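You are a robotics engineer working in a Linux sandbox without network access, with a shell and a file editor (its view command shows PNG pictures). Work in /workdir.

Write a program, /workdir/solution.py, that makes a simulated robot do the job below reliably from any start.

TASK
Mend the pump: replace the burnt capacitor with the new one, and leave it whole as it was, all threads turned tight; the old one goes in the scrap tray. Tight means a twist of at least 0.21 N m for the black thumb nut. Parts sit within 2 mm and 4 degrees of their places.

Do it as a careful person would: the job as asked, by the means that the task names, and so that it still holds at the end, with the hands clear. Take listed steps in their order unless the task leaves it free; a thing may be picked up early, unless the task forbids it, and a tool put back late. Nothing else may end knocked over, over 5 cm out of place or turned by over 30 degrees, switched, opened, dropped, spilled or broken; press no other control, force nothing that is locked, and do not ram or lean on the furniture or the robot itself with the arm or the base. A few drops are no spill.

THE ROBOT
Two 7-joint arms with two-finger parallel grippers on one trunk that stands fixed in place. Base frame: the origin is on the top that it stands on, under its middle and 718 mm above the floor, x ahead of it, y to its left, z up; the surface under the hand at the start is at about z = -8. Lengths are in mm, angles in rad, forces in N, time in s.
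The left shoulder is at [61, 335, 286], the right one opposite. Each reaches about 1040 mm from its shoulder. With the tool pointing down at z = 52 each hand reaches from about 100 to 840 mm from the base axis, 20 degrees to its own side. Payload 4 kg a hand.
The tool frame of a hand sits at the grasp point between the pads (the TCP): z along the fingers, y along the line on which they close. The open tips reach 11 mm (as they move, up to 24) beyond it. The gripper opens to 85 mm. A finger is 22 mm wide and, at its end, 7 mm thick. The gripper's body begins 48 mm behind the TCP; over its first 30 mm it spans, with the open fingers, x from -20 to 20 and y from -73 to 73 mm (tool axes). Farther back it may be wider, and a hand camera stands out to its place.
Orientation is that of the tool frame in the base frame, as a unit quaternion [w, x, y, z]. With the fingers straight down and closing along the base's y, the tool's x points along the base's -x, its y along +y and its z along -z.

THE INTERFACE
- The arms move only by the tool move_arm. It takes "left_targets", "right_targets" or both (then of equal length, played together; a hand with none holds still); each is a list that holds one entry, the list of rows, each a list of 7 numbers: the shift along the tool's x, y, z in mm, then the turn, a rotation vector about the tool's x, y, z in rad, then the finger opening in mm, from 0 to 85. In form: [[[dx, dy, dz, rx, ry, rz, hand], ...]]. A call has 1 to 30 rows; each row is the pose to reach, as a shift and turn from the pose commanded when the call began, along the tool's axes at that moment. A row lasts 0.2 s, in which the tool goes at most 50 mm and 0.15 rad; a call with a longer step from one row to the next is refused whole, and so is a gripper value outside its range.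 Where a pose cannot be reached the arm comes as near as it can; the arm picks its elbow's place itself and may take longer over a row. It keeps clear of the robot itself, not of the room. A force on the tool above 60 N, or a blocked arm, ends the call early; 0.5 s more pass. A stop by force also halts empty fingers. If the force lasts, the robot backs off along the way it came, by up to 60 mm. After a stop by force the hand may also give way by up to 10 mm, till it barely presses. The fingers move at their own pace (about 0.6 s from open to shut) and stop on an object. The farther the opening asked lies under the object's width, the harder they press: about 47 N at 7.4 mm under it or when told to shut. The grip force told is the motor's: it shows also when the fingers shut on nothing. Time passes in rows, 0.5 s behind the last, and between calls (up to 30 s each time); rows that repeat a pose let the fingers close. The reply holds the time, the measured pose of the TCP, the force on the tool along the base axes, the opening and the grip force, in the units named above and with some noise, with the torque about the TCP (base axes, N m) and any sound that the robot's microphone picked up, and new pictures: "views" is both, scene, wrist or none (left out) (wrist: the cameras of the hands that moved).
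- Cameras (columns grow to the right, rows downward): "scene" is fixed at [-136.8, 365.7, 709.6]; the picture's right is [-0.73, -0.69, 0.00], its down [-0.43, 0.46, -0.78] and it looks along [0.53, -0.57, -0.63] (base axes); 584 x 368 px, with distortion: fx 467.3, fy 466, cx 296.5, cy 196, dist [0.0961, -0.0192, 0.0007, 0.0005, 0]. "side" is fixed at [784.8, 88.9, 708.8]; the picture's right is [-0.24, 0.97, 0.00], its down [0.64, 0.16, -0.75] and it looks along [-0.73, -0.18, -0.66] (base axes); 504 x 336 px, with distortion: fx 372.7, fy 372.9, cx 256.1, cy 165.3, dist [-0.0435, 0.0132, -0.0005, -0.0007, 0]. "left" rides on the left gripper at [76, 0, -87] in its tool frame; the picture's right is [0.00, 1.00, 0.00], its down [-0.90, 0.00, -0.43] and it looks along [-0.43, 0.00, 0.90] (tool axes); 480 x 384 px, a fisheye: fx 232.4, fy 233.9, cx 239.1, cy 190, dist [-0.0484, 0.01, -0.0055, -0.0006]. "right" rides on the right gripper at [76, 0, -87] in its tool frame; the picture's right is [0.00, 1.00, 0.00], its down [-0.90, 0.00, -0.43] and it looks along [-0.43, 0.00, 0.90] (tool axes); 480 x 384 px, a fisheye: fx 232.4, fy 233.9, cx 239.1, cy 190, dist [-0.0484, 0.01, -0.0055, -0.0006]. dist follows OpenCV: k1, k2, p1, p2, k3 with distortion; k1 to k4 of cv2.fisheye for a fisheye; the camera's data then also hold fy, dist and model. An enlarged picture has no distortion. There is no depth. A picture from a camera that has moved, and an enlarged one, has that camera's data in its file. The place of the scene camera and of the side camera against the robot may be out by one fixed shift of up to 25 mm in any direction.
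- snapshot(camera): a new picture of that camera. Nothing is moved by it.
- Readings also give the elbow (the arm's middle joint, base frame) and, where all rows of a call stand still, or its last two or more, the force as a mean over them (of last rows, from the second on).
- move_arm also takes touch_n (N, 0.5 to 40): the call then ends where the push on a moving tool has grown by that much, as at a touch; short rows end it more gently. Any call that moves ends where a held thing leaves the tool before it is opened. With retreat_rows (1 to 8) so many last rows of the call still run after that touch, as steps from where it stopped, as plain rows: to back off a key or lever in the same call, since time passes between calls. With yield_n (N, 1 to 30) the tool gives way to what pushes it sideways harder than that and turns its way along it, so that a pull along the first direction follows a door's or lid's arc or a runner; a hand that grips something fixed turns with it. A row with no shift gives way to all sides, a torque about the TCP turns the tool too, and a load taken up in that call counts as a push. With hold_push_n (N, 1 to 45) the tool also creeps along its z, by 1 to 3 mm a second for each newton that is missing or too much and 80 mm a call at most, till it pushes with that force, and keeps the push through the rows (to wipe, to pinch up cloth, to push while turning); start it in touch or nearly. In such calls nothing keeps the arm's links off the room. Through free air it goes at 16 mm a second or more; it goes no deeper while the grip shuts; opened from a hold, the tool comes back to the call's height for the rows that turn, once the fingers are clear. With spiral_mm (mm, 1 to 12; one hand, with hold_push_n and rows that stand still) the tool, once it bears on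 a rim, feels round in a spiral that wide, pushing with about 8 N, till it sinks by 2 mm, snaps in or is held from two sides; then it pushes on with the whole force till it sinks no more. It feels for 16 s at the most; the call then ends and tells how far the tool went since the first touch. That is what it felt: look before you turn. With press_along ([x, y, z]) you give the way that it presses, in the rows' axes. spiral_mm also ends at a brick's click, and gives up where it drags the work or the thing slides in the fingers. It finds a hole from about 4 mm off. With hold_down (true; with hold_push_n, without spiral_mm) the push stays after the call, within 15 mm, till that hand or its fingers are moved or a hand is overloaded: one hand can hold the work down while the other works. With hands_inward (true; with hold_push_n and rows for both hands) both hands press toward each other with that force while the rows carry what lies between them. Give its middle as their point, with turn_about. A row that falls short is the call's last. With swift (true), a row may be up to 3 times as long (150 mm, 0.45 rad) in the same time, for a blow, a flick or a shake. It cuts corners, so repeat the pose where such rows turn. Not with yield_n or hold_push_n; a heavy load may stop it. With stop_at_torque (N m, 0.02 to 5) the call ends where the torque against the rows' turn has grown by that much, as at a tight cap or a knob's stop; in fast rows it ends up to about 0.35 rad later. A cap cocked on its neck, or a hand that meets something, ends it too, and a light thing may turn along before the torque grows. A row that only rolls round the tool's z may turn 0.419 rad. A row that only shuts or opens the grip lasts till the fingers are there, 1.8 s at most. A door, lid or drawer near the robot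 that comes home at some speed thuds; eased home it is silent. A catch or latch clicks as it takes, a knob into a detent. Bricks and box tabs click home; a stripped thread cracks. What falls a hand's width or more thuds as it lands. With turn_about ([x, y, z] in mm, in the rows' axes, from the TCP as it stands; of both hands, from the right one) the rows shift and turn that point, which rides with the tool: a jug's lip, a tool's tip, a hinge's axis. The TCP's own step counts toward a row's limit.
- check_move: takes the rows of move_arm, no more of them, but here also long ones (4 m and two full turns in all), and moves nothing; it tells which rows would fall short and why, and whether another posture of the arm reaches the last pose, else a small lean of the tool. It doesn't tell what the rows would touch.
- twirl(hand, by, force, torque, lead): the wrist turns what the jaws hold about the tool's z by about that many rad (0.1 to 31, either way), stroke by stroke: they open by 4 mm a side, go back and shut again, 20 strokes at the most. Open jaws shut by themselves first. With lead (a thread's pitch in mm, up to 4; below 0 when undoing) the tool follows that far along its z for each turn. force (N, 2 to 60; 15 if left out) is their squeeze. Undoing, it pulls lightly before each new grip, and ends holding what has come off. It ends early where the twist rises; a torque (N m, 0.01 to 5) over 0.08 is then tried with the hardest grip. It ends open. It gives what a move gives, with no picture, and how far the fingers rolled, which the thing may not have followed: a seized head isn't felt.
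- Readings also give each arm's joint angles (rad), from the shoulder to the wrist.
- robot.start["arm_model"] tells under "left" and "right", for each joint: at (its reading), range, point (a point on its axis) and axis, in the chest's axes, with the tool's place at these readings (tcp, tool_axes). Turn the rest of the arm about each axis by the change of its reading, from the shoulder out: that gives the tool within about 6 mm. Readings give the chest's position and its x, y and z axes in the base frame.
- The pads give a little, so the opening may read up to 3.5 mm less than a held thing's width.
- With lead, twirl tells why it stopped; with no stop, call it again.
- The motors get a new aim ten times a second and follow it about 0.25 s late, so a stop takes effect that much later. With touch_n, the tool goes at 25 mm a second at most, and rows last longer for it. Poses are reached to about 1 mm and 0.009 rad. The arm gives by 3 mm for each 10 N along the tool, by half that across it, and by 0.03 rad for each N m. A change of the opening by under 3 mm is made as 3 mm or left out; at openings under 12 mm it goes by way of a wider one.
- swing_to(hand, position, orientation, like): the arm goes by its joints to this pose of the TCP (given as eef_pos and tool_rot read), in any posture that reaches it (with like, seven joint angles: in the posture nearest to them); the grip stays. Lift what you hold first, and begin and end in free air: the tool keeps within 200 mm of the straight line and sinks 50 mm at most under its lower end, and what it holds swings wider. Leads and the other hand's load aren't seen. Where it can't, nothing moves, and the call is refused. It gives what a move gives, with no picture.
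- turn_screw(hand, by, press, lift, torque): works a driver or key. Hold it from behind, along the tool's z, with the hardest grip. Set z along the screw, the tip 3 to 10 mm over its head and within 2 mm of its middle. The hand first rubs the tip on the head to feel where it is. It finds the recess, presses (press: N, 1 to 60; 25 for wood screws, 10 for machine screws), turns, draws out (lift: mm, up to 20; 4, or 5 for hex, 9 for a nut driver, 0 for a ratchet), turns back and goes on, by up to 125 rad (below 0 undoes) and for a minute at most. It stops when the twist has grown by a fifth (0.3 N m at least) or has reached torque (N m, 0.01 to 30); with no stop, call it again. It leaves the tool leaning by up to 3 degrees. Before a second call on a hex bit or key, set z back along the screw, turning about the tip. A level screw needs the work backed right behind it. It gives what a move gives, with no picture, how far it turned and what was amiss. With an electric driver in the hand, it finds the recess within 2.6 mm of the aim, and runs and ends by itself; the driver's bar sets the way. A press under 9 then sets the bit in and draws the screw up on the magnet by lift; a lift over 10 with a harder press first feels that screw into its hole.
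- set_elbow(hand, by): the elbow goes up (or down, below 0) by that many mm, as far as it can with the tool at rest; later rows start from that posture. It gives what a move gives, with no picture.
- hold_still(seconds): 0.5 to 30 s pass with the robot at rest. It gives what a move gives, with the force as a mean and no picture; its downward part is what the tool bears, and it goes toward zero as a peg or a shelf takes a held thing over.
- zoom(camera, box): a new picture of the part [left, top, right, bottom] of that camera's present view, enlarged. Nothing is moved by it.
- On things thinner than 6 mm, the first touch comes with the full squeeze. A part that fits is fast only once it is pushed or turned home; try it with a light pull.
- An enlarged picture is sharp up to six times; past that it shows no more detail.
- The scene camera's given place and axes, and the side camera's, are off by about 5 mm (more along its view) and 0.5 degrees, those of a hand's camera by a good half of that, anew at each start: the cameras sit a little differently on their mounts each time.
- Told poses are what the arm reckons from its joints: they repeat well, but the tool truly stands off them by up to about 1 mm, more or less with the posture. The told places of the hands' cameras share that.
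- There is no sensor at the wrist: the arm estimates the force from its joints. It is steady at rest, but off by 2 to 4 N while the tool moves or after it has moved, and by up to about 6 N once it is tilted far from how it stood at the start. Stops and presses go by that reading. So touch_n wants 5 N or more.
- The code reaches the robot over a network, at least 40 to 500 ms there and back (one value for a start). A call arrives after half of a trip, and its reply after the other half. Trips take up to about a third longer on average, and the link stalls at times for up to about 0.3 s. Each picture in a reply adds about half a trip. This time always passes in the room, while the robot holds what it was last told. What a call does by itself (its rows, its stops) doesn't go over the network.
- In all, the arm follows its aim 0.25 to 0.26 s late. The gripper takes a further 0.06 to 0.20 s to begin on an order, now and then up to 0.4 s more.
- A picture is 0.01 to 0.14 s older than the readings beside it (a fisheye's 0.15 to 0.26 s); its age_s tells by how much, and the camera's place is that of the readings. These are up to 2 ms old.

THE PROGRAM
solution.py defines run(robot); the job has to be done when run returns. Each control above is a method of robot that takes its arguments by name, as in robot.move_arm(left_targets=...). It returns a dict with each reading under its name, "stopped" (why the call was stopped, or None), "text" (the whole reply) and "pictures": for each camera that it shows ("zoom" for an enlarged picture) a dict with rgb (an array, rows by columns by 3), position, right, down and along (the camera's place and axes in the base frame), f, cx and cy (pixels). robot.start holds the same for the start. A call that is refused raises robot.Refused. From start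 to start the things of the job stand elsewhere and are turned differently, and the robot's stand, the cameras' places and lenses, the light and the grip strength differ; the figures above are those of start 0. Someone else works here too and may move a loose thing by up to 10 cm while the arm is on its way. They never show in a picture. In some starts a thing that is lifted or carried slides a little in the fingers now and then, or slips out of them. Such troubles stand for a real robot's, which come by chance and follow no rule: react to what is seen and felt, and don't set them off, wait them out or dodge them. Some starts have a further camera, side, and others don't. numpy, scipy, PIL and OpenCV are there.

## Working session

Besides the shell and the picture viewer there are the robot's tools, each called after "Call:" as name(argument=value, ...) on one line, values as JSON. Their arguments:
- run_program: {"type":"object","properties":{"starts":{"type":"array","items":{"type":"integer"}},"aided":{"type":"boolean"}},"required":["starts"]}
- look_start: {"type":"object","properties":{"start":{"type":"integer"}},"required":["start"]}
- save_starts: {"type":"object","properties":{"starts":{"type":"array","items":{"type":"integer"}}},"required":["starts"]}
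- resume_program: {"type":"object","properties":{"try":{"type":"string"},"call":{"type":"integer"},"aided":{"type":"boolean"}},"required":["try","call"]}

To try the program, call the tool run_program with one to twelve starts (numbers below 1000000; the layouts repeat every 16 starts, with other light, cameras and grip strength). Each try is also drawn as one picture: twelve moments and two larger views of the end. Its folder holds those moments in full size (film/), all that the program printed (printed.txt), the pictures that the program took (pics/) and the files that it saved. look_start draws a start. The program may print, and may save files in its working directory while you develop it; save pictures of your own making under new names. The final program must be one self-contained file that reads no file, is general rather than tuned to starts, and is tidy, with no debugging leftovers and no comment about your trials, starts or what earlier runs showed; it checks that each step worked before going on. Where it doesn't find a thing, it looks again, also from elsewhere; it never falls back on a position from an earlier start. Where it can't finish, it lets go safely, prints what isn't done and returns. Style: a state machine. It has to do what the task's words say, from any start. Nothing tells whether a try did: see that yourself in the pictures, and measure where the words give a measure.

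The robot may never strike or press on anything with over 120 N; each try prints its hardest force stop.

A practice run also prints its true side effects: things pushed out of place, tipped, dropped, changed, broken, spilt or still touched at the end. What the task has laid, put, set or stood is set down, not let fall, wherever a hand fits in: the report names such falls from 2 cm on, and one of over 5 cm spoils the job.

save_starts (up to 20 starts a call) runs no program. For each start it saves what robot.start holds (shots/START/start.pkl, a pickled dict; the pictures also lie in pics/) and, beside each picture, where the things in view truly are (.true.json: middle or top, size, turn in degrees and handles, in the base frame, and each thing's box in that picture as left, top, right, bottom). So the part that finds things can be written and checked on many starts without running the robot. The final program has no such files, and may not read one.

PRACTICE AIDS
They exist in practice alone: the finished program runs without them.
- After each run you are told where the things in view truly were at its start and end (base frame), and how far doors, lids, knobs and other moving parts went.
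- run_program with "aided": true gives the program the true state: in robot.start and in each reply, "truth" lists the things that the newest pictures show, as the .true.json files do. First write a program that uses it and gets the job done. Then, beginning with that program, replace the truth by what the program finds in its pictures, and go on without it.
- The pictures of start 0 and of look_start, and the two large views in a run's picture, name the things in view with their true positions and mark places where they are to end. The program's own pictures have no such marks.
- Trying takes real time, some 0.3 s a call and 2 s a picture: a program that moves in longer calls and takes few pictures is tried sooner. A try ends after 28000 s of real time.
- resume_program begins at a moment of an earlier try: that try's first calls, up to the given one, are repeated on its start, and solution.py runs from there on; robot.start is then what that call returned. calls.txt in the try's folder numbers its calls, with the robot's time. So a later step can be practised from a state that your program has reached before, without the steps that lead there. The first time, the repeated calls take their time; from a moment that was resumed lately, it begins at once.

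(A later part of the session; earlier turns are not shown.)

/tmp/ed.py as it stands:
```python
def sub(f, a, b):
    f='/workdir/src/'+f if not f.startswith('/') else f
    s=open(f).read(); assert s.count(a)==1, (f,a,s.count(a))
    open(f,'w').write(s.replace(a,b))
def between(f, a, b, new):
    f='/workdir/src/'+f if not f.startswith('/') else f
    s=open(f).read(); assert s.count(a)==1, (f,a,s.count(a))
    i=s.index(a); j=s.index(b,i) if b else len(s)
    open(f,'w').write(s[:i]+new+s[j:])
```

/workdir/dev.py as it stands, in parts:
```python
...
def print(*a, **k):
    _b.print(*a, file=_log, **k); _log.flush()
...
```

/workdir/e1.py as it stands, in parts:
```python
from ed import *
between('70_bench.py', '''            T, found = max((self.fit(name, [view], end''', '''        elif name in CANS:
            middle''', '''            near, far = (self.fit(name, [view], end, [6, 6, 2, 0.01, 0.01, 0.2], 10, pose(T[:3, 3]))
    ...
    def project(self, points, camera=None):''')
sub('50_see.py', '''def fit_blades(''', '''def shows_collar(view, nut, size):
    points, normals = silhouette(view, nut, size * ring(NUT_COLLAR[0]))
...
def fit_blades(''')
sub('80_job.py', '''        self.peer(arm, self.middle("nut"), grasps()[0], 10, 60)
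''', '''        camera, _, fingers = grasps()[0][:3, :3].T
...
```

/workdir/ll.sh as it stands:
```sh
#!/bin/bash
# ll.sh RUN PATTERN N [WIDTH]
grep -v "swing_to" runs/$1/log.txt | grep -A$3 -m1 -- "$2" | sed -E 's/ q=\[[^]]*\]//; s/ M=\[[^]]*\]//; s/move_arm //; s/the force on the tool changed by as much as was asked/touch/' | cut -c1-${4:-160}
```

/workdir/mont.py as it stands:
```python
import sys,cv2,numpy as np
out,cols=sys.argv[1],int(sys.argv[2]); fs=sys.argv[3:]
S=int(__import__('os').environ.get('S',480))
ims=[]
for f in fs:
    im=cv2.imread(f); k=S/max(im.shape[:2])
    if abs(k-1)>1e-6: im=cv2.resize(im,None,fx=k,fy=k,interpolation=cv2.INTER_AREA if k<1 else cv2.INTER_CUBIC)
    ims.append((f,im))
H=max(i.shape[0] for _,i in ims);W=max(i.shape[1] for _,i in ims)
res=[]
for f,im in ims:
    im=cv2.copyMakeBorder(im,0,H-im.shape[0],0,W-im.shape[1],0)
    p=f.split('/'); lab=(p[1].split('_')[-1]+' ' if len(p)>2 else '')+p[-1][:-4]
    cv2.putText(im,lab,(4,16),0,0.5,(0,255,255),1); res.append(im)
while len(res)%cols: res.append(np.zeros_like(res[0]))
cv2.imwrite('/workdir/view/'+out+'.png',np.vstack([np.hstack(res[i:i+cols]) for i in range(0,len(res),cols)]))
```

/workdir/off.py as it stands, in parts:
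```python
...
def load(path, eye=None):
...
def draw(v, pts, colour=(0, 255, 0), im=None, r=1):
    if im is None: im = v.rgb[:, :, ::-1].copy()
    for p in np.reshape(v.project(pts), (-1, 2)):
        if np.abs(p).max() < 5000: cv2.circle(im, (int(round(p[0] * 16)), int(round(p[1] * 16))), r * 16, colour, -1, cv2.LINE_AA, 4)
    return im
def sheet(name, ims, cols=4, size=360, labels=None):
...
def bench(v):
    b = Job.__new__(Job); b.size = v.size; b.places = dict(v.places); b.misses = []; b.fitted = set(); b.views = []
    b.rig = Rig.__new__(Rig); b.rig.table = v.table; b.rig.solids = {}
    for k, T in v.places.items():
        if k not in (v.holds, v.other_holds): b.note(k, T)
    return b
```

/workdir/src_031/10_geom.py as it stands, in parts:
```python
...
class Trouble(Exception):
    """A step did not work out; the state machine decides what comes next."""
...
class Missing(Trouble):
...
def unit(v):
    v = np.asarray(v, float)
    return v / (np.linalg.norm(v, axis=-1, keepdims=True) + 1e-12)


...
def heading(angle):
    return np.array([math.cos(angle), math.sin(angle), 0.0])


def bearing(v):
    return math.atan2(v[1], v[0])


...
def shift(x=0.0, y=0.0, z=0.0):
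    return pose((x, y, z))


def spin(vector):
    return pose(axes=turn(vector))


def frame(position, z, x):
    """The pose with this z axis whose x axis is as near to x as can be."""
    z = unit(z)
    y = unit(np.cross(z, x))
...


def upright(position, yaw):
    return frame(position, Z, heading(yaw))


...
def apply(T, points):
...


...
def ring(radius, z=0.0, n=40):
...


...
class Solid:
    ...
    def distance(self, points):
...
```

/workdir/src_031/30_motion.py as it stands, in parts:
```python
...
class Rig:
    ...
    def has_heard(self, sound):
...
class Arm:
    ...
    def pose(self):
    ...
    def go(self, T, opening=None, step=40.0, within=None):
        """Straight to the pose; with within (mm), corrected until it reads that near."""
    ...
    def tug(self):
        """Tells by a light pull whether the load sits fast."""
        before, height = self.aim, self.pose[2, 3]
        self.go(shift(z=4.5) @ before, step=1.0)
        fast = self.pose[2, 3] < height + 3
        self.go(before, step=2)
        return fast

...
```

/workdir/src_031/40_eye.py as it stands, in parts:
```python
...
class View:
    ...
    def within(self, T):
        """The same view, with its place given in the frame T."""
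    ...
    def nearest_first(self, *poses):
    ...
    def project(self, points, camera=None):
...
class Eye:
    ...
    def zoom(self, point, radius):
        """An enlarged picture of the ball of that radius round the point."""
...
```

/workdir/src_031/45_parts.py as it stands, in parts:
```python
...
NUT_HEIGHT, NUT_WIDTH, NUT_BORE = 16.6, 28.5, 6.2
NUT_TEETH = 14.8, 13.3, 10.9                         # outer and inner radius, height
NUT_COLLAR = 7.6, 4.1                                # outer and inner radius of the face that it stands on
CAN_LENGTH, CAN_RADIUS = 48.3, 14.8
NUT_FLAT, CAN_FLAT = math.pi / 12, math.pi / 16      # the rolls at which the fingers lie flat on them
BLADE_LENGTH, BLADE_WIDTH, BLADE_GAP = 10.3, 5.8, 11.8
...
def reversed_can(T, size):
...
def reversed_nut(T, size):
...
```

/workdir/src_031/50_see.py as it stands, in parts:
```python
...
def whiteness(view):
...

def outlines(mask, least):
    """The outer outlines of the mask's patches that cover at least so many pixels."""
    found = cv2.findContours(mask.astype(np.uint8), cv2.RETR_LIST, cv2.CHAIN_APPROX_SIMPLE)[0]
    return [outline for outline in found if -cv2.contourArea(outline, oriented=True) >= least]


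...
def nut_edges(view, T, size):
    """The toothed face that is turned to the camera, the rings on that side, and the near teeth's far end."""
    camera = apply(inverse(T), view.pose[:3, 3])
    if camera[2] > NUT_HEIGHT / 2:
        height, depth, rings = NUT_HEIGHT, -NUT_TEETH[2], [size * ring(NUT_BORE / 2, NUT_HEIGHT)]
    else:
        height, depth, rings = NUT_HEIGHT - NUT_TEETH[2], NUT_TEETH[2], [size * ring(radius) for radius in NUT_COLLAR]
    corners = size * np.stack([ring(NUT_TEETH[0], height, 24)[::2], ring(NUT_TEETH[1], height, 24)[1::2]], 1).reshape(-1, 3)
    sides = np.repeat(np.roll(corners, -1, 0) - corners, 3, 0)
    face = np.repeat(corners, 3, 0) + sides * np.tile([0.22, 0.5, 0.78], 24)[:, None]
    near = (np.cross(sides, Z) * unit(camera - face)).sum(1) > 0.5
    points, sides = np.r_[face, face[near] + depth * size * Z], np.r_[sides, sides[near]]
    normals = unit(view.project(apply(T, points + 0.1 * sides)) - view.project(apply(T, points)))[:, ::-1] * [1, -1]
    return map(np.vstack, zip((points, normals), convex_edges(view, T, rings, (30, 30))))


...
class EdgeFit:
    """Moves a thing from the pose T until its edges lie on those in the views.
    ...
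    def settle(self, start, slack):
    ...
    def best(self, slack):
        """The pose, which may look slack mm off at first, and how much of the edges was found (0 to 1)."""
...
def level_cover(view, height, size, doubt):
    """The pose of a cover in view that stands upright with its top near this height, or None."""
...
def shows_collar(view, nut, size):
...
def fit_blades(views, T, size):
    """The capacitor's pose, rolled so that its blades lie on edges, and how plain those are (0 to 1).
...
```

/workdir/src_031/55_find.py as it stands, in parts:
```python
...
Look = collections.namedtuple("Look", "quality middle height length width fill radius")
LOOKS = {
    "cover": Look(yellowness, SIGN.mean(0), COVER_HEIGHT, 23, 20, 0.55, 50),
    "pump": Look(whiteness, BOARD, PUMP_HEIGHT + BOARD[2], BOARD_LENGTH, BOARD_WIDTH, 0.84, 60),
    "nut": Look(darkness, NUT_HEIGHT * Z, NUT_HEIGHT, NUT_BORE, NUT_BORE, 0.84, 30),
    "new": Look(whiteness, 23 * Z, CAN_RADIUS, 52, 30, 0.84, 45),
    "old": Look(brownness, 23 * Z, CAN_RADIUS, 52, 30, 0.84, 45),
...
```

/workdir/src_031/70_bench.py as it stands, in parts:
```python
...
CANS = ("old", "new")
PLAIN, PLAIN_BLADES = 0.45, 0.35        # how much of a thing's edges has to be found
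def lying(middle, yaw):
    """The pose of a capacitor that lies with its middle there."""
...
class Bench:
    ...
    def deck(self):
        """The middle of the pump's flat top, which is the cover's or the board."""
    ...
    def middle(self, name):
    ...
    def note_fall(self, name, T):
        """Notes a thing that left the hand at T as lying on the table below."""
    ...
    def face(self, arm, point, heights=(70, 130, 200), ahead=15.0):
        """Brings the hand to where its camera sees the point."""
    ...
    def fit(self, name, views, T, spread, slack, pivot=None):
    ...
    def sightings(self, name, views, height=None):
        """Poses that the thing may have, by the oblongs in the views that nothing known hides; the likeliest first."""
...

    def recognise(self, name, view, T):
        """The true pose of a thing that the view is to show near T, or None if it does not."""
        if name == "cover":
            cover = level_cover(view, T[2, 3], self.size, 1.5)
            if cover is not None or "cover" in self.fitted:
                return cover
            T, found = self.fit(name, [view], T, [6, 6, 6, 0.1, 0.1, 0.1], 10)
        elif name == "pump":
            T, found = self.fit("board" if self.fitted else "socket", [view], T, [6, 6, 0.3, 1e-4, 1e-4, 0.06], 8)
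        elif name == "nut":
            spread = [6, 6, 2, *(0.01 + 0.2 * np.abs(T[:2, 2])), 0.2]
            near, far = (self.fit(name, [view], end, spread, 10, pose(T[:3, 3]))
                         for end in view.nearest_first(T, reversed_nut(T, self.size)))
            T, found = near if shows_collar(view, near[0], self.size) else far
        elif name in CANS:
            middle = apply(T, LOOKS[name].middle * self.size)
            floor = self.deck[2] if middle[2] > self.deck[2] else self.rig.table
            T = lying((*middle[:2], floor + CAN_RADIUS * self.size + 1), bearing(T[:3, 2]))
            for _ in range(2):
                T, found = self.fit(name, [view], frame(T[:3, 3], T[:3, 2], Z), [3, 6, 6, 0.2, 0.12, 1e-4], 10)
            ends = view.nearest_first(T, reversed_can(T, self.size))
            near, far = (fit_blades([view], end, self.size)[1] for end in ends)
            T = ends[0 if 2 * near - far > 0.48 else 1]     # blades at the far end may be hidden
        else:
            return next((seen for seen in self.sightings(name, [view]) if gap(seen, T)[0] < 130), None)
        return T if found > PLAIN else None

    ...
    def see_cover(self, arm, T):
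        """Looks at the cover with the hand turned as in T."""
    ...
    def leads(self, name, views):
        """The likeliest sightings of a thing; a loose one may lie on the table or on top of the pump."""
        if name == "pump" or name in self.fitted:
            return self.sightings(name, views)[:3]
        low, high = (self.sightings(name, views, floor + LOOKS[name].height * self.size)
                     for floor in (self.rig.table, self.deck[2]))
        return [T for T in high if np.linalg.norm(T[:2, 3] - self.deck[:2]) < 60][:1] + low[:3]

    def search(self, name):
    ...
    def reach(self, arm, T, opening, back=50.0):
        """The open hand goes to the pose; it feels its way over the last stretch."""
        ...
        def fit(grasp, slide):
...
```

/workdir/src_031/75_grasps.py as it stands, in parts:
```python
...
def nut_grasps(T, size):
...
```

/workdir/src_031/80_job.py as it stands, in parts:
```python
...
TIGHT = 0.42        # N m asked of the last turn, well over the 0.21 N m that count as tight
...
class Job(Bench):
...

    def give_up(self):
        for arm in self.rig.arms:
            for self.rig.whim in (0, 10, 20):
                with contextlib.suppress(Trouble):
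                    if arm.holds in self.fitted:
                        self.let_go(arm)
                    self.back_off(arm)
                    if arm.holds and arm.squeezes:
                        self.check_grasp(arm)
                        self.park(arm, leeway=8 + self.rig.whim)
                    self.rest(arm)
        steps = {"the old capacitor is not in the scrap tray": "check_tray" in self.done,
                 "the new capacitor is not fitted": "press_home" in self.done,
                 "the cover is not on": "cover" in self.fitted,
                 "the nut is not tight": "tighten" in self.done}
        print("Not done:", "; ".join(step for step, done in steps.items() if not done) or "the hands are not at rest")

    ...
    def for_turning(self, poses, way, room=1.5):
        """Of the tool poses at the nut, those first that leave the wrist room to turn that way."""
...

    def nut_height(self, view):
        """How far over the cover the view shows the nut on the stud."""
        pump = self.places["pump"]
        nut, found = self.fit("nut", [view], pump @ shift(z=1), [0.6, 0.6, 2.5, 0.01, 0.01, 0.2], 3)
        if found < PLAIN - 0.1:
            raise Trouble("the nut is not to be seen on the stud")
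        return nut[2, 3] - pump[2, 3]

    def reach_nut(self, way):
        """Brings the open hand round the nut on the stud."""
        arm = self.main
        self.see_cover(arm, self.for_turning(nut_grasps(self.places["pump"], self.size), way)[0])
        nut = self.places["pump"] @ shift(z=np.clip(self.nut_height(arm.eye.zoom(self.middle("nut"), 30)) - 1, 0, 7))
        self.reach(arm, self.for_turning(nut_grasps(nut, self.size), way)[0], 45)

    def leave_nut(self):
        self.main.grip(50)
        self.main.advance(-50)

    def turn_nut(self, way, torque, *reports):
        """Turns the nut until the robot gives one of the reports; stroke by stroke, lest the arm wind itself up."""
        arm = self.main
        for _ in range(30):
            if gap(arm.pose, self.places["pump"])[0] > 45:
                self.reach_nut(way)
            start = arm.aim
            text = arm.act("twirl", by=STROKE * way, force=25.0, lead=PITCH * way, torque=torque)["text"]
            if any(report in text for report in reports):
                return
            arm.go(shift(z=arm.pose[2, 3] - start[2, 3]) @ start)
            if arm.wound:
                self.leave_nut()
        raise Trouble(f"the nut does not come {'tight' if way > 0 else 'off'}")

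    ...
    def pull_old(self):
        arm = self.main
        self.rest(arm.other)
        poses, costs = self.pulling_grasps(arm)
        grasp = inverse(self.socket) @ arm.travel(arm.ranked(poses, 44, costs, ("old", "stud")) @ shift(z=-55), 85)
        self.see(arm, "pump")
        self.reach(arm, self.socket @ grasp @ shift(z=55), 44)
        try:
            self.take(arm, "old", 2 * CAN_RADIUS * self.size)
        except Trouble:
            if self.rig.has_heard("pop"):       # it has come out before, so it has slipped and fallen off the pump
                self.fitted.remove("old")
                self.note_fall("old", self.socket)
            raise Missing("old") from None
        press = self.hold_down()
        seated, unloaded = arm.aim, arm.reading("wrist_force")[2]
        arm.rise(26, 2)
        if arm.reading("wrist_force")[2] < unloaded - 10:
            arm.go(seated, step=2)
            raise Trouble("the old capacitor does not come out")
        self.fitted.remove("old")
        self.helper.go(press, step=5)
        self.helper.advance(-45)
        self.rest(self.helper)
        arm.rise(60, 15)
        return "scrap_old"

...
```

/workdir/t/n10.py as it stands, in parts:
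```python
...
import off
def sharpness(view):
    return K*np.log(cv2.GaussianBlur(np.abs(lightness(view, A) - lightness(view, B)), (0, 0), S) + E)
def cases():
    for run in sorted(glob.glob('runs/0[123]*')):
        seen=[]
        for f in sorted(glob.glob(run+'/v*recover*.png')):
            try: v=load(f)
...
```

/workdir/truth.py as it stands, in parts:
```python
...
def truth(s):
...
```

View /workdir/view/a.png

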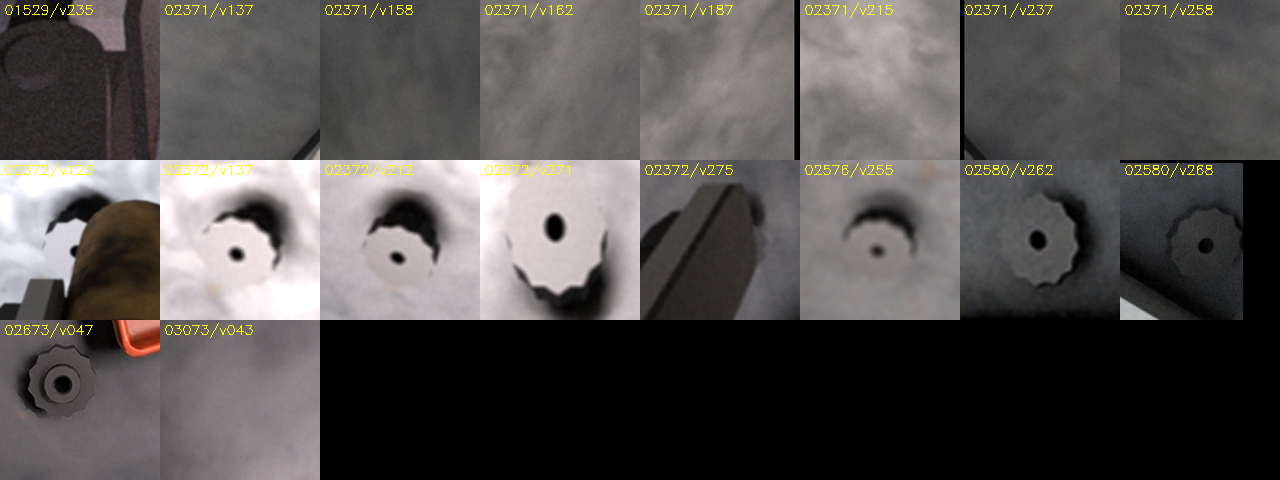

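```bash
cd /workdir && cat > /tmp/e.py <<'E'
from ed import *
sub('50_see.py','''def outlines(mask, least):''','''def sharpness(view):
    energy = ndimage.gaussian_laplace(whiteness(view), 1.0) ** 2
    return 4 * cv2.GaussianBlur(energy / (energy + 3e-4), (0, 0), 8)


def outlines(mask, least):''')
sub('55_find.py','''    "new": Look(''','''    "teeth": Look(sharpness, 12 * Z, 12, 36, 28, 0.8, 30),
    "new": Look(''')
sub('70_bench.py','''    def recognise(self, name, view, T):''','''    def fit_nut(self, view, T):
        """Fits a loose nut that has its axis as in T, with either face turned to the camera."""
        spread = [6, 6, 2, *(0.01 + 0.2 * np.abs(T[:2, 2])), 0.2]
        near, far = (self.fit("nut", [view], end, spread, 10, pose(T[:3, 3]))
                     for end in view.nearest_first(T, reversed_nut(T, self.size)))
        return near if shows_collar(view, near[0], self.size) else far

    def fit_nut_on_edge(self, view, foot):
        poses = [frame(foot + NUT_WIDTH / 2 * self.size * Z, heading(yaw), Z) @ spin(NUT_FLAT * Z) @ shift(z=-10)
                 for yaw in np.arange(24) * math.pi / 12]
        fits = [EdgeFit("nut", [view], T, self.size, [6, 6, 1, 0.01, 0.01, 0.1], pose(foot)) for T in poses]
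        return self.fit_nut(view, max(fits, key=lambda fit: fit.settle(np.zeros(6), 12)).best(12)[0])

    def recognise(self, name, view, T):''')
sub('70_bench.py','''        if name == "cover":
            cover = level_cover(view, T[2, 3]''','''        middle = apply(T, LOOKS[name].middle * self.size)
        foot = np.r_[middle[:2], self.deck[2] if middle[2] > self.deck[2] - 10 else self.rig.table]
        if name == "cover":
            cover = level_cover(view, T[2, 3]''')
between('70_bench.py','''            spread = [6, 6, 2, *(0.01 + 0.2 * np.abs(T[:2, 2])), 0.2]
            near''','''            for _ in range(2):
                T, found''','''            T, found = self.fit_nut(view, T)
            if found < PLAIN:
                T, found = self.fit_nut_on_edge(view, foot)
        elif name in CANS:
            T = lying(foot + (CAN_RADIUS * self.size + 1) * Z, bearing(T[:3, 2]))
''')
sub('70_bench.py','''        return [T for T in high if np.linalg.norm(T[:2, 3] - self.deck[:2]) < 60][:1] + low[:3]
''','''        on_edge = self.sightings("teeth", views, self.rig.table + LOOKS["teeth"].height) if name == "nut" else []
        return [T for T in high if np.linalg.norm(T[:2, 3] - self.deck[:2]) < 60][:1] + low[:3] + on_edge[:2]
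''')
sub('30_motion.py','''        fast = self.pose[2, 3] < height + 3
''','''        fast = self.pose[2, 3] < height + 1
''')
E
PYTHONPATH=. python3 /tmp/e.py; cat > t/n13.py <<'E'
import sys,time; sys.path.insert(0,'/workdir')
from off import *
ims=[];labs=[]; seen=[]
p=np.array([308,17,9.]); rng=np.random.default_rng(0)
for f in sorted(glob.glob('runs/027_start73/v*.png')):
    v=load(f)
    if int(f.split('/v')[-1][:3])<77: continue
    px=v.project(p); sc=v.focal[0]/np.linalg.norm(v.pose[:3,3]-p)
    if (px>20).all() and (px<460).all() and sc>2.5 and all(np.linalg.norm(v.pose[:3,3]-s)>30 for s in seen):
        seen.append(v.pose[:3,3]); b=bench(v); b.fitted={'cover'}; t0=time.time()
        c=np.r_[p[:2]+rng.uniform(-6,6,2),v.table]
        flat=b.fit_nut(v,upright(c,0))[1]
        T,found=b.fit_nut_on_edge(v,c); print(f,'%.1f flat %.2f edge %.2f'%(sc,flat,found),T[:3,3],T[:3,2],round(time.time()-t0))
        ims.append(draw(v,apply(T,list(nut_edges(v,T,v.size))[0]),im=np.clip(v.rgb[:,:,::-1]*2.0,0,255).astype(np.uint8))); labs.append(f[17:21])
sheet('a',ims[:8],4,300,labs)
E
OMP_NUM_THREADS=1 python3 t/n13.py
```

```text
runs/027_start73/v077_take_nut_zl.png 7.6 flat 0.21 edge 0.63 [307.59   9.41   9.61] [-0.  1. -0.] 11
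runs/027_start73/v195_recover_zl.png 6.4 flat 0.19 edge 0.33 [313.46  13.65  10.13] [-0.24 -0.95 -0.18] 9
runs/027_start73/v316_recover_zr.png 6.2 flat 0.20 edge 0.38 [309.12  32.88   9.87] [ 0.01 -1.    0.  ] 8
runs/027_start73/v459_recover_zr.png 6.5 flat 0.23 edge 0.63 [309.04  11.29  10.2 ] [-0.  1.  0.] 8
```

View /workdir/view/a.png

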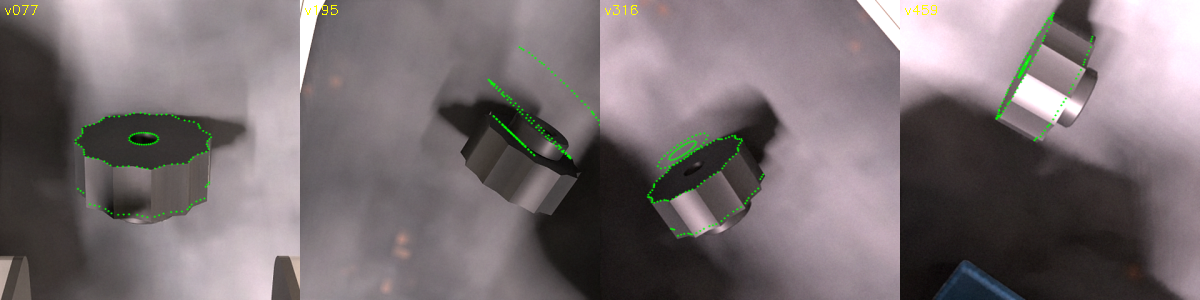

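```bash
cd /workdir && cat > /tmp/e.py <<'E'
from ed import *
sub('50_see.py','''    points, sides = np.r_[face, face[near] + depth * size * Z], np.r_[sides, sides[near]]
''','''    tips = corners[::2][(corners[::2, :2] @ unit(camera[:2]) > 5) & (abs(unit(camera)[2]) < 0.6)]
    ridges = np.linspace(tips, tips + depth * size * Z, 20)[2:-2].reshape(-1, 3)
    points = np.r_[face, face[near] + depth * size * Z, ridges]
    sides = np.r_[sides, sides[near], np.broadcast_to(Z, ridges.shape)]
''')
sub('50_see.py','''    """The toothed face that is turned to the camera, the rings on that side, and the near teeth's far end."""''','''    """The toothed face that is turned to the camera, its rings, and the near teeth's far end and ridges."""''')
sub('70_bench.py','''        return near if shows_collar(view, near[0], self.size) else far''','''        return near if shows_collar(view, near[0], self.size) and near[1] > far[1] - 0.12 else far''')
E
PYTHONPATH=. python3 /tmp/e.py; sed -i 's/sc>2.5/sc>1.9/' t/n13.py; OMP_NUM_THREADS=1 python3 t/n13.py;  OMP_NUM_THREADS=1 python3 t/n6.py | head -16
```

```text
runs/027_start73/v077_take_nut_zl.png 7.6 flat 0.21 edge 0.67 [307.49   9.24   9.26] [ 0.  1. -0.] 14
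runs/027_start73/v088_recover_zr.png 2.0 flat 0.28 edge 0.48 [309.2    9.72  10.96] [-0.01  1.   -0.01] 3
runs/027_start73/v195_recover_zl.png 6.4 flat 0.20 edge 0.50 [308.3   29.26  10.22] [ 0.02 -1.    0.03] 11
runs/027_start73/v204_recover_zr.png 2.1 flat 0.29 edge 0.46 [309.79   9.16  10.74] [0.   1.   0.01] 3
runs/027_start73/v316_recover_zr.png 6.2 flat 0.20 edge 0.67 [309.41  11.57  10.43] [-0.01  1.   -0.  ] 11
runs/027_start73/v330_recover_zr.png 2.0 flat 0.25 edge 0.49 [307.99   8.05  10.46] [ 0.01  1.   -0.  ] 3
runs/027_start73/v393_recover_zl.png 2.1 flat 0.25 edge 0.74 [308.68   9.43  10.63] [0.01 1.   0.  ] 3
runs/027_start73/v459_recover_zr.png 6.5 flat 0.20 edge 0.75 [309.13  11.34  10.98] [-0.  1.  0.] 10
runs/027_start73/v523_recover_zr.png 2.1 flat 0.28 edge 0.47 [310.28  10.99  10.93] [-0.03  1.   -0.  ] 3
023_start71/v160_recover_zl [0.44, 0.5] 0.72
023_start71/v211_recover_zl [0.43, 0.49] 0.72
023_start71/v262_recover_zl [0.38, 0.55] 0.69
023_start71/v317_recover_zl [0.39, 0.54] 0.53
023_start71/v364_recover_zl [0.54, 0.68] 0.62
026_start73/v039_recover_zl.png [0.39, 0.61] 0.81
026_start73/v042_take_nut_zl.png [0.23, 0.28] 0.09
026_start73/v049_recover_zl.png [0.66, 0.65] 0.48
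026_start73/v051_take_nut_zl.png [0.26, 0.28] 0.11
026_start73/v056_recover_zl.png [0.6, 0.66] 0.47
026_start73/v058_take_nut_zl.png [0.24, 0.25] 0.11
026_start73/v065_recover_zl.png [0.68, 0.66] 0.50
022_start49/v284_take_nut_zr.png [0.59, 0.19] 0.05
022_start50/v267_take_nut_zl.png [0.82, 0.3] 0.05
022_start51/v419_take_nut_zl.png [0.66, 0.27] 0.06
022_start52/v275_take_nut_zl.png [0.7, 0.4] 0.06Traceback (most recent call last):
  File "/workdir/t/n6.py", line 11, in <module>
    print(f[5:],[round(r[1],2) for r in rs],'%.2f'%sc,flush=True)
    ~~~~~^^^^^^^^^^^^^^^^^^^^^^^^^^^^^^^^^^^^^^^^^^^^^^^^^^^^^^^^
BrokenPipeError: [Errno 32] Broken pipe
Exception ignored on flushing sys.stdout:
BrokenPipeError: [Errno 32] Broken pipe
```

View /workdir/view/a.png

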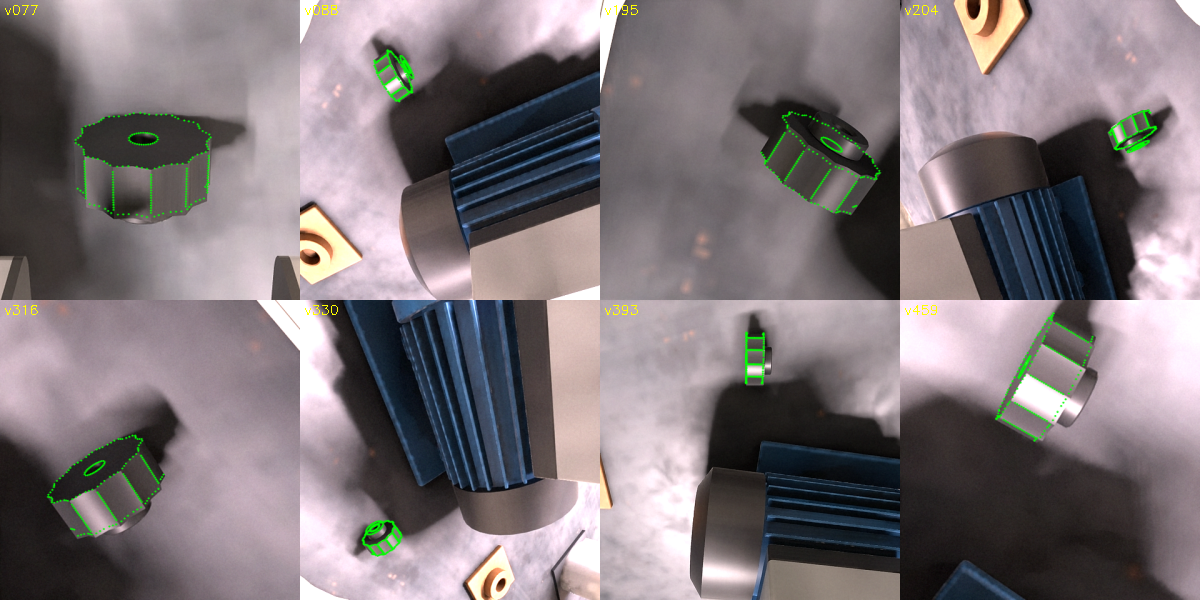

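```bash
cd /workdir && cat > t/n14.py <<'E'
import sys,time; sys.path.insert(0,'/workdir')
from off import *
ims=[]
for n in ('195','459'):
    v=load(glob.glob(f'runs/027_start73/v{n}*.png')[0]); b=bench(v); b.fitted={'cover'}
    T,found=b.fit_nut_on_edge(v,np.array([308,17,v.table]))
    if T[1,2]<0: T=T@shift(z=(2*NUT_HEIGHT-NUT_TEETH[2])*v.size)@spin(math.pi*X)
    print(b.fit('nut',[v],T,[1,1,1,.01,.01,.01],2)[1],shows_collar(v,T,v.size))
    im=draw(v,apply(T,np.vstack([list(nut_edges(v,T,v.size))[0],v.size*ring(7.6)])),im=np.clip(v.rgb[:,:,::-1]*3.0,0,255).astype(np.uint8))
    x,y=v.project(T[:3,3]).astype(int); ims.append(im[max(0,y-130):y+130,x-130:x+130])
sheet('a',ims,2,600)
E
OMP_NUM_THREADS=1 python3 t/n14.py
```

```text
0.5450191177950757 False
0.7475135537808721 True
```

View /workdir/view/a.png

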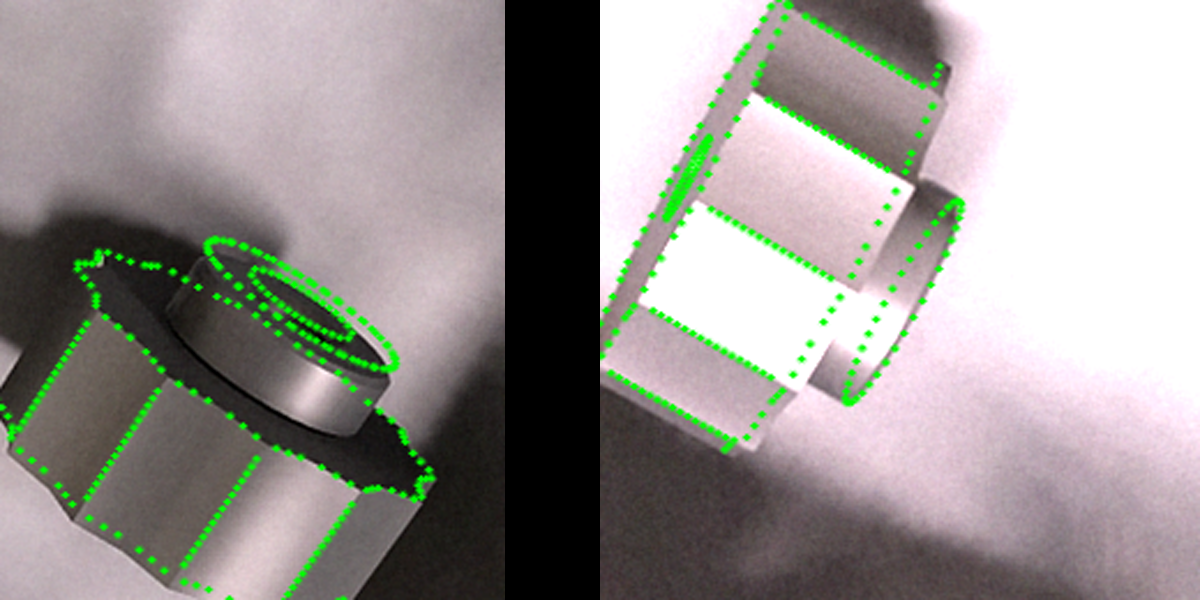

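```bash
cd /workdir && cat > t/n15.py <<'E'
import sys,time; sys.path.insert(0,'/workdir')
from off import *
G=nut_edges.__globals__
side=[load(glob.glob(f'runs/027_start73/v{n}*.png')[0]) for n in ('077','195','316','459')]
T0=frame((308.5,10.5,10.3),Y,Z)@spin(NUT_FLAT*Z)
hand=[load(sorted(glob.glob(r+'/v*start_nut*.png'))[-1]) for r in sorted(glob.glob('runs/031_*')) if glob.glob(r+'/v*start_nut*.png')]
for h in (10.9,11.6,11.9,12.2):
    G['NUT_TEETH']=(14.8,13.3,h)
    r=[EdgeFit('nut',[v],T0,v.size,[3,3,3,.03,.03,.1]).best(5) for v in side]
    q=[EdgeFit('nut',[v.within(v.tool)],v.grasp,v.size,[3,1.5,3,.04,.12,.2],np.eye(4)).best(7) for v in hand]
    print(h,np.round([f for _,f in r],2),[bool(shows_collar(v,T,v.size)) for v,(T,_) in zip(side,r)],np.round([f for _,f in q],2),np.mean([T[:3,3] for T,_ in q],0),np.mean([T[:3,2] for T,_ in q],0),flush=True)
E
OMP_NUM_THREADS=1 python3 t/n15.py
```

```text
10.9 [0.67 0.56 0.65 0.76] [True, False, True, True] [0.62 0.71 0.63 0.69 0.74 0.71 0.72 0.66 0.61 0.73 0.67] [ 0.89 -0.06 26.4 ] [-0.02  0.   -1.  ]
11.6 [0.66 0.64 0.71 0.79] [True, True, True, True] [0.73 0.83 0.68 0.76 0.82 0.75 0.8  0.72 0.66 0.85 0.75] [-0.16 -0.04 27.35] [ 0.  0. -1.]
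11.9 [0.74 0.64 0.73 0.82] [True, True, True, True] [0.71 0.81 0.67 0.75 0.78 0.71 0.78 0.71 0.65 0.82 0.71] [-0.6  -0.05 27.74] [ 0.01  0.   -1.  ]
12.2 [0.67 0.54 0.65 0.73] [True, True, True, True] [0.69 0.76 0.63 0.69 0.72 0.68 0.75 0.66 0.59 0.77 0.67] [-0.97 -0.05 28.  ] [ 0.02  0.   -1.  ]
```

```bash
cd /workdir && cat > /tmp/e.py <<'E'
from ed import *
sub('45_parts.py','14.8, 13.3, 10.9','14.8, 13.3, 11.6')
sub('80_job.py','''    def give_up(self):''','''    def fallen_off(self, name):
        """Notes that a part is no longer on the pump, and gives the trouble that starts a search for it."""
        self.fitted.remove(name)
        self.note_fall(name, self.places[name])
        return Missing(name)

    def give_up(self):''')
sub('80_job.py','''            if self.rig.has_heard("pop"):       # it has come out before, so it has slipped and fallen off the pump
                self.fitted.remove("old")
                self.note_fall("old", self.socket)
            raise Missing("old") from None
''','''            raise self.fallen_off("old") if self.rig.has_heard("pop") else Missing("old") from None
''')
sub('80_job.py','''        if found < PLAIN - 0.1:
            raise Trouble("the nut is not to be seen on the stud")
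''','''        if found < PLAIN - 0.1:
            raise self.fallen_off("nut") if found < 0.2 else Trouble("the nut is not plain to see on the stud")
''')
sub('80_job.py','''                return
            arm.go(shift(z=arm.pose[2, 3] - start[2, 3]) @ start)
            if arm.wound:
''','''                return
            arm.go(shift(z=arm.pose[2, 3] - start[2, 3]) @ start)
            if arm.wound or "shut on nothing" in text:
''')
E
PYTHONPATH=. python3 /tmp/e.py; grep -h -B3 "fit nut" runs/0[23]*/log.txt | grep -A1 -E "picture v[0-9]+_(unscrew|tighten)" | grep -B1 -E "found 0.(1[1-9]|[234])" ; grep -c "found 0.1[68]" runs/031_start90/log.txt; sed -n '/def recognise/,/def see(/p' src/70_bench.py
```

```text
  picture v107_unscrew_zl
    fit nut 1 found 0.49 moved [-0.12 -0.27  5.85] turned [  0.05   0.28 -23.84]
--
  picture v311_tighten_zl
    fit nut 1 found 0.18 moved [ 0.65  0.66 -1.45] turned [ 0.61  0.69 -1.46]
--
  picture v326_tighten_zl
    fit nut 1 found 0.16 moved [0.14 0.09 0.88] turned [0.11 0.14 2.48]
--
  picture v082_unscrew_zl
    fit nut 1 found 0.43 moved [-0.25 -0.19  1.87] turned [ 0.33  0.15 10.26]
--
  picture v127_unscrew_zl
    fit nut 1 found 0.42 moved [-0.83 -0.08  2.44] turned [-0.24 -0.3   4.71]
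0
    def recognise(self, name, view, T):
        """The true pose of a thing that the view is to show near T, or None if it does not."""
        middle = apply(T, LOOKS[name].middle * self.size)
        foot = np.r_[middle[:2], self.deck[2] if middle[2] > self.deck[2] - 10 else self.rig.table]
        if name == "cover":
            cover = level_cover(view, T[2, 3], self.size, 1.5)
            if cover is not None or "cover" in self.fitted:
                return cover
            T, found = self.fit(name, [view], T, [6, 6, 6, 0.1, 0.1, 0.1], 10)
        elif name == "pump":
            T, found = self.fit("board" if self.fitted else "socket", [view], T, [6, 6, 0.3, 1e-4, 1e-4, 0.06], 8)
        elif name == "nut":
            T, found = self.fit_nut(view, T)
            if found < PLAIN:
                T, found = self.fit_nut_on_edge(view, foot)
        elif name in CANS:
            T = lying(foot + (CAN_RADIUS * self.size + 1) * Z, bearing(T[:3, 2]))
            for _ in range(2):
                T, found = self.fit(name, [view], frame(T[:3, 3], T[:3, 2], Z), [3, 6, 6, 0.2, 0.12, 1e-4], 10)
            ends = view.nearest_first(T, reversed_can(T, self.size))
            near, far = (fit_blades([view], end, self.size)[1] for end in ends)
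            T = ends[0 if 2 * near - far > 0.48 else 1]     # blades at the far end may be hidden
        else:
            return next((seen for seen in self.sightings(name, [view]) if gap(seen, T)[0] < 130), None)
        return T if found > PLAIN else None

    def see(self, arm, name):
```

```bash
cd /workdir && for f in runs/0[23]*/log.txt; do grep -A1 -E "picture v[0-9]+_(unscrew|tighten)" $f | grep -B1 -E "fit nut 1 found 0.(1[1-9]|[234])" | grep picture | sed "s#  picture #$(dirname $f)/#; s/$/.png/"; done > /tmp/l; cat /tmp/l; S=260 python3 mont.py a 5 $(cat /tmp/l)
```

```text
runs/022_start55/v107_unscrew_zl.png
runs/022_start56/v311_tighten_zl.png
runs/022_start56/v326_tighten_zl.png
runs/022_start57/v082_unscrew_zl.png
runs/023_start68/v127_unscrew_zl.png
```

View /workdir/view/a.png

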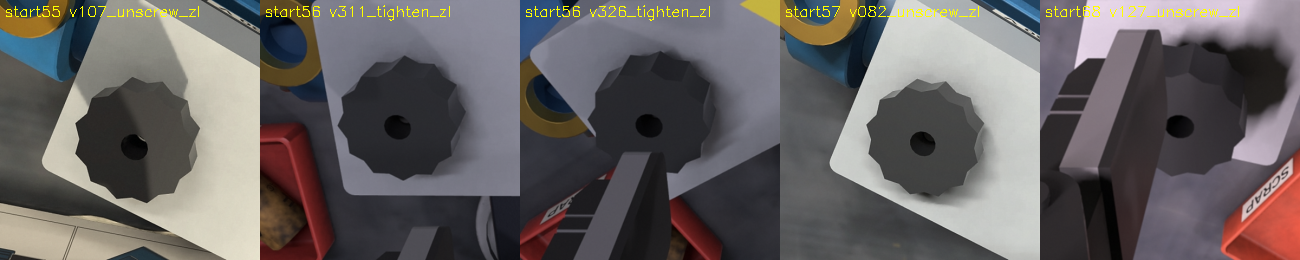

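```bash
cd /workdir && cat > t/n16.py <<'E'
import sys,time; sys.path.insert(0,'/workdir')
from off import *
for f in open('/tmp/l').read().split():
    v=load(f); b=bench(v); P=v.places['pump']
    for sp,sl in (([0.6,0.6,2.5,.01,.01,.2],3),([1.5,1.5,3,.01,.01,.2],6)):
        T,fo=b.fit('nut',[v],P@shift(z=1 if sl==3 else 3),sp,sl); print(f[5:],'%.2f'%fo,(T-P)[:3,3])
E
OMP_NUM_THREADS=1 python3 t/n16.py; ./ll.sh 022_start56 "v310_tighten" 12
```

```text
022_start55/v107_unscrew_zl.png 0.69 [-0.37 -0.31  7.29]
022_start55/v107_unscrew_zl.png 0.76 [-0.53 -0.29  7.63]
022_start56/v311_tighten_zl.png 0.78 [1.21 0.87 0.08]
022_start56/v311_tighten_zl.png 0.80 [1.36 0.85 0.28]
022_start56/v326_tighten_zl.png 0.58 [1.49 1.07 1.57]
022_start56/v326_tighten_zl.png 0.69 [1.51 1.41 1.1 ]
022_start57/v082_unscrew_zl.png 0.78 [-0.78 -0.16  3.99]
022_start57/v082_unscrew_zl.png 0.86 [-0.98 -0.11  4.41]
023_start68/v127_unscrew_zl.png 0.41 [-0.83 -0.17  3.51]
023_start68/v127_unscrew_zl.png 0.50 [-0.91 -1.1   4.56]
  picture v310_tighten_zl
  picture v311_tighten_zl
    fit nut 1 found 0.18 moved [ 0.65  0.66 -1.45] turned [ 0.61  0.69 -1.46]
!! TROUBLE tighten the nut is not to be seen on the stud ['tighten', 'turn_nut', 'reach_nut', 'nut_height']
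   place pump [130.87  26.39 187.34] x [0.06 1.   0.  ] z [ 0. -0.  1.]
   place stud [130.87  26.39 187.34] x [0.06 1.   0.  ] z [ 0. -0.  1.]
   place nut [130.87  26.39 187.34] x [0.06 1.   0.  ] z [ 0. -0.  1.]
   place cover [130.87  26.39 187.34] x [0.06 1.   0.  ] z [ 0. -0.  1.]
   place new [128.38 -16.31 128.58] x [0.06 1.   0.  ] z [ 0. -0.  1.]
tighten: the nut is not to be seen on the stud
== recover #311 t=873.3 main=left size=1.016 table=1.0 cpu=60
== tighten #311 t=873.3 main=left size=1.016 table=1.0 cpu=60
  #312 left n=5  t=875.7 p=[116.9, -7.9, 262.6] F=[-1.2, -2.6, -0.1] w=49.9/0.2 
```

```bash
cd /workdir && cat > /tmp/e.py <<'E'
from ed import *
between('80_job.py','''    def nut_height(self, view):''','''    def leave_nut(self):''','''    def nut_height(self, T):
        """How far over the cover the nut is seen on the stud with the hand turned as in T; NaN if it is not."""
        self.see_cover(self.main, T)
        pump, view = self.places["pump"], self.main.eye.zoom(self.middle("nut"), 30)
        nut, found = self.fit("nut", [view], pump @ shift(z=3), [1.5, 1.5, 3, 0.01, 0.01, 0.2], 6)
        return nut[2, 3] - pump[2, 3] if found > PLAIN - 0.1 else np.nan

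    def reach_nut(self, way):
        """Brings the open hand round the nut on the stud."""
        height = self.nut_height(self.for_turning(nut_grasps(self.places["pump"], self.size), way)[0])
        nut = self.places["pump"] @ shift(z=np.clip(np.nan_to_num(height, nan=4) - 1.5, 0, 7))
        self.reach(self.main, self.for_turning(nut_grasps(nut, self.size), way)[0], 45)

''')
sub('80_job.py','''            arm.go(shift(z=arm.pose[2, 3] - start[2, 3]) @ start)
            if arm.wound or "shut on nothing" in text:
''','''            if "shut on nothing" in text:
                raise self.fallen_off("nut")
            arm.go(shift(z=arm.pose[2, 3] - start[2, 3]) @ start)
            if arm.wound:
''')
sub('80_job.py','''        arm = self.main
        for _ in range(2):
            self.turn_nut(1, TIGHT, "torque asked for", "turns too hard")
        self.leave_nut()
        self.see_cover(arm, arm.aim)
        if self.nut_height(arm.eye.zoom(self.middle("nut"), 30)) > 3.5:
            raise Trouble("the nut is not down on the cover")
''','''        for _ in range(2):
            self.turn_nut(1, TIGHT, "torque asked for", "turns too hard")
        self.leave_nut()
        if not self.nut_height(self.main.aim) < 3.5:
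            raise Trouble("the nut is not seen down on the cover")
''')
sub('70_bench.py','''            ends = view.nearest_first(T, reversed_can(T, self.size))
            near, far = (fit_blades([view], end, self.size)[1] for end in ends)
            T = ends[0 if 2 * near - far > 0.48 else 1]     # blades at the far end may be hidden
''','''            T = self.right_way_round(view, T)
''')
sub('70_bench.py','''    def recognise(self, name, view, T):''','''    def right_way_round(self, view, can):
        """A capacitor's blades show plainly at its near end, unless something stands in front; at the far end, less."""
        ends = view.nearest_first(can, reversed_can(can, self.size))
        if self.rig.distance(np.linspace(apply(ends[0], -BLADE_LENGTH * Z), view.pose[:3, 3], 50), CANS).min() < 0:
            return can
        near, far = (fit_blades([view], end, self.size)[1] for end in ends)
        return ends[0 if 2 * near - far > 0.48 else 1]

    def recognise(self, name, view, T):''')
E
PYTHONPATH=. python3 /tmp/e.py; cat > t/n17.py <<'E'
import sys,time; sys.path.insert(0,'/workdir')
from off import *
H=[]
for r in sorted(glob.glob('runs/02[35]_*')+glob.glob('runs/031_*')):
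    fs=sorted(glob.glob(r+'/v*tighten*.png'))
    if not fs or '== finish' not in open(r+'/log.txt').read(): continue
    v=load(fs[-1]); b=bench(v); P=v.places['pump']
    T,fo=b.fit('nut',[v],P@shift(z=3),[1.5,1.5,3,.01,.01,.2],6); H.append((fo,(T-P)[2,3]))
print(np.sort(np.array(H).T,1))
E
OMP_NUM_THREADS=1 python3 t/n17.py; ls runs/031_start90/job* runs/031_start116/job* | tr '\n' ' ' | sed 's#runs/031_##g'; grep -n "" runs/031_start90/calls.txt | sed -n '276,282p' | cut -c1-120;  python3 mk.py go.py runs/031_start90 278_tighten
```

```text
[[ 0.72  0.72  0.73  0.76  0.77  0.79  0.8   0.8   0.81  0.82  0.83  0.83  0.84  0.84  0.85  0.85  0.85  0.85  0.86  0.87  0.87  0.88  0.88  0.88  0.88  0.9   0.9   0.91  0.93]
 [-1.2  -0.71 -0.56 -0.3  -0.15 -0.1  -0.09  0.08  0.09  0.1   0.11  0.23  0.25  0.33  0.36  0.37  0.5   0.53  0.57  0.61  0.63  0.69  0.7   0.71  0.82  0.87  1.25  1.6   3.59]]
start116/job000_survey.pk start116/job025_measure.pk start116/job074_unscrew.pk start116/job111_park_nut.pk start116/job119_take_cover.pk start116/job129_park_cover.pk start116/job135_pull_old.pk start116/job158_scrap_old.pk start116/job170_check_tray.pk start116/job174_pick_new.pk start116/job178_pick_new.pk start116/job178_recover.pk start116/job180_recover.pk start116/job189_pick_new.pk start116/job202_recover.pk start116/job209_pick_new.pk start116/job221_recover.pk start116/job228_pick_new.pk start116/job242_recover.pk start116/job249_pick_new.pk start116/job261_recover.pk start116/job267_pick_new.pk start116/job280_recover.pk start116/job286_pick_new.pk start116/job298_give_up.pk start90/job000_survey.pk start90/job022_measure.pk start90/job066_unscrew.pk start90/job116_park_nut.pk start90/job122_take_cover.pk start90/job133_park_cover.pk start90/job139_pull_old.pk start90/job161_scrap_old.pk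 start90/job169_check_tray.pk start90/job173_pick_new.pk start90/job188_hand_over.pk start90/job203_check_blades.pk start90/job209_plug_in.pk start90/job230_press_home.pk start90/job230_take_cover.pk start90/job242_fit_cover.pk start90/job258_take_nut.pk start90/job265_start_nut.pk start90/job278_tighten.pk start90/job287_recover.pk start90/job287_tighten.pk start90/job290_recover.pk start90/job290_tighten.pk start90/job293_recover.pk start90/job293_tighten.pk start90/job296_recover.pk start90/job296_tighten.pk start90/job299_recover.pk start90/job299_tighten.pk start90/job302_recover.pk start90/job302_tighten.pk start90/job305_recover.pk start90/job305_tighten.pk start90/job308_give_up.pk 276:276 783.5 s move_arm
277:277 784.5 s move_arm
278:278 785.7 s move_arm
279:279 806.1 s twirl
280:280 807.3 s move_arm
281:281 808.7 s move_arm
282:282 809.9 s move_arm
```

```bash
cd /workdir && cat > t/n17.py <<'E'
import sys,time; sys.path.insert(0,'/workdir')
from off import *
H=[]
for r in sorted(glob.glob('runs/02[35]_*')+glob.glob('runs/031_*')):
    fs=sorted(glob.glob(r+'/v*tighten*.png'))
    if not fs or '== finish' not in open(r+'/log.txt').read(): continue
    v=load(fs[-1]); b=bench(v); P=v.places['pump']
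    T,fo=b.fit('nut',[v],P@shift(z=3),[1.5,1.5,3,.01,.01,.2],6)
    if (T-P)[2,3]>1.2: print(fs[-1],fo,(T-P)[:3,3],v.size,P[:3,3],{k:t['centre'] for k,t in v.truth.items() if 'nut' in k or 'cover' in k}, [l[:60] for l in open(r+'/log.txt') if 'fit nut' in l][-1])
E
OMP_NUM_THREADS=1 python3 t/n17.py
```

```text
runs/023_start65/v324_tighten_zr.png 0.8482874887439784 [0.31 0.34 1.25] 0.942491060730784 [224.43  29.95 167.88] {'grey terminal cover': [222.0, 53.0, 138.0], 'black thumb nut': [224.0, 31.0, 176.0]}     fit nut 1 found 0.77 moved [0.32 0.3  0.33] turned [-0.0
runs/023_start69/v286_tighten_zr.png 0.8433479702933571 [ 0.52 -0.15  1.6 ] 0.9928341710074701 [ 157.45 -119.06  170.02] {'grey terminal cover': [149.0, -97.0, 141.0], 'black thumb nut': [158.0, -119.0, 181.0]}     fit nut 1 found 0.75 moved [ 0.44 -0.19  0.43] turned [-
runs/025_start78/v349_tighten_zl.png 0.9021708182885455 [-0.18 -1.52  3.59] 0.9927245486008571 [ 227.78 -183.62  181.22] {'grey terminal cover': [221.0, -161.0, 150.0], 'black thumb nut': [228.0, -184.0, 190.0]}     fit nut 1 found 0.85 moved [-0.14 -1.38  2.24] turned [ 
```

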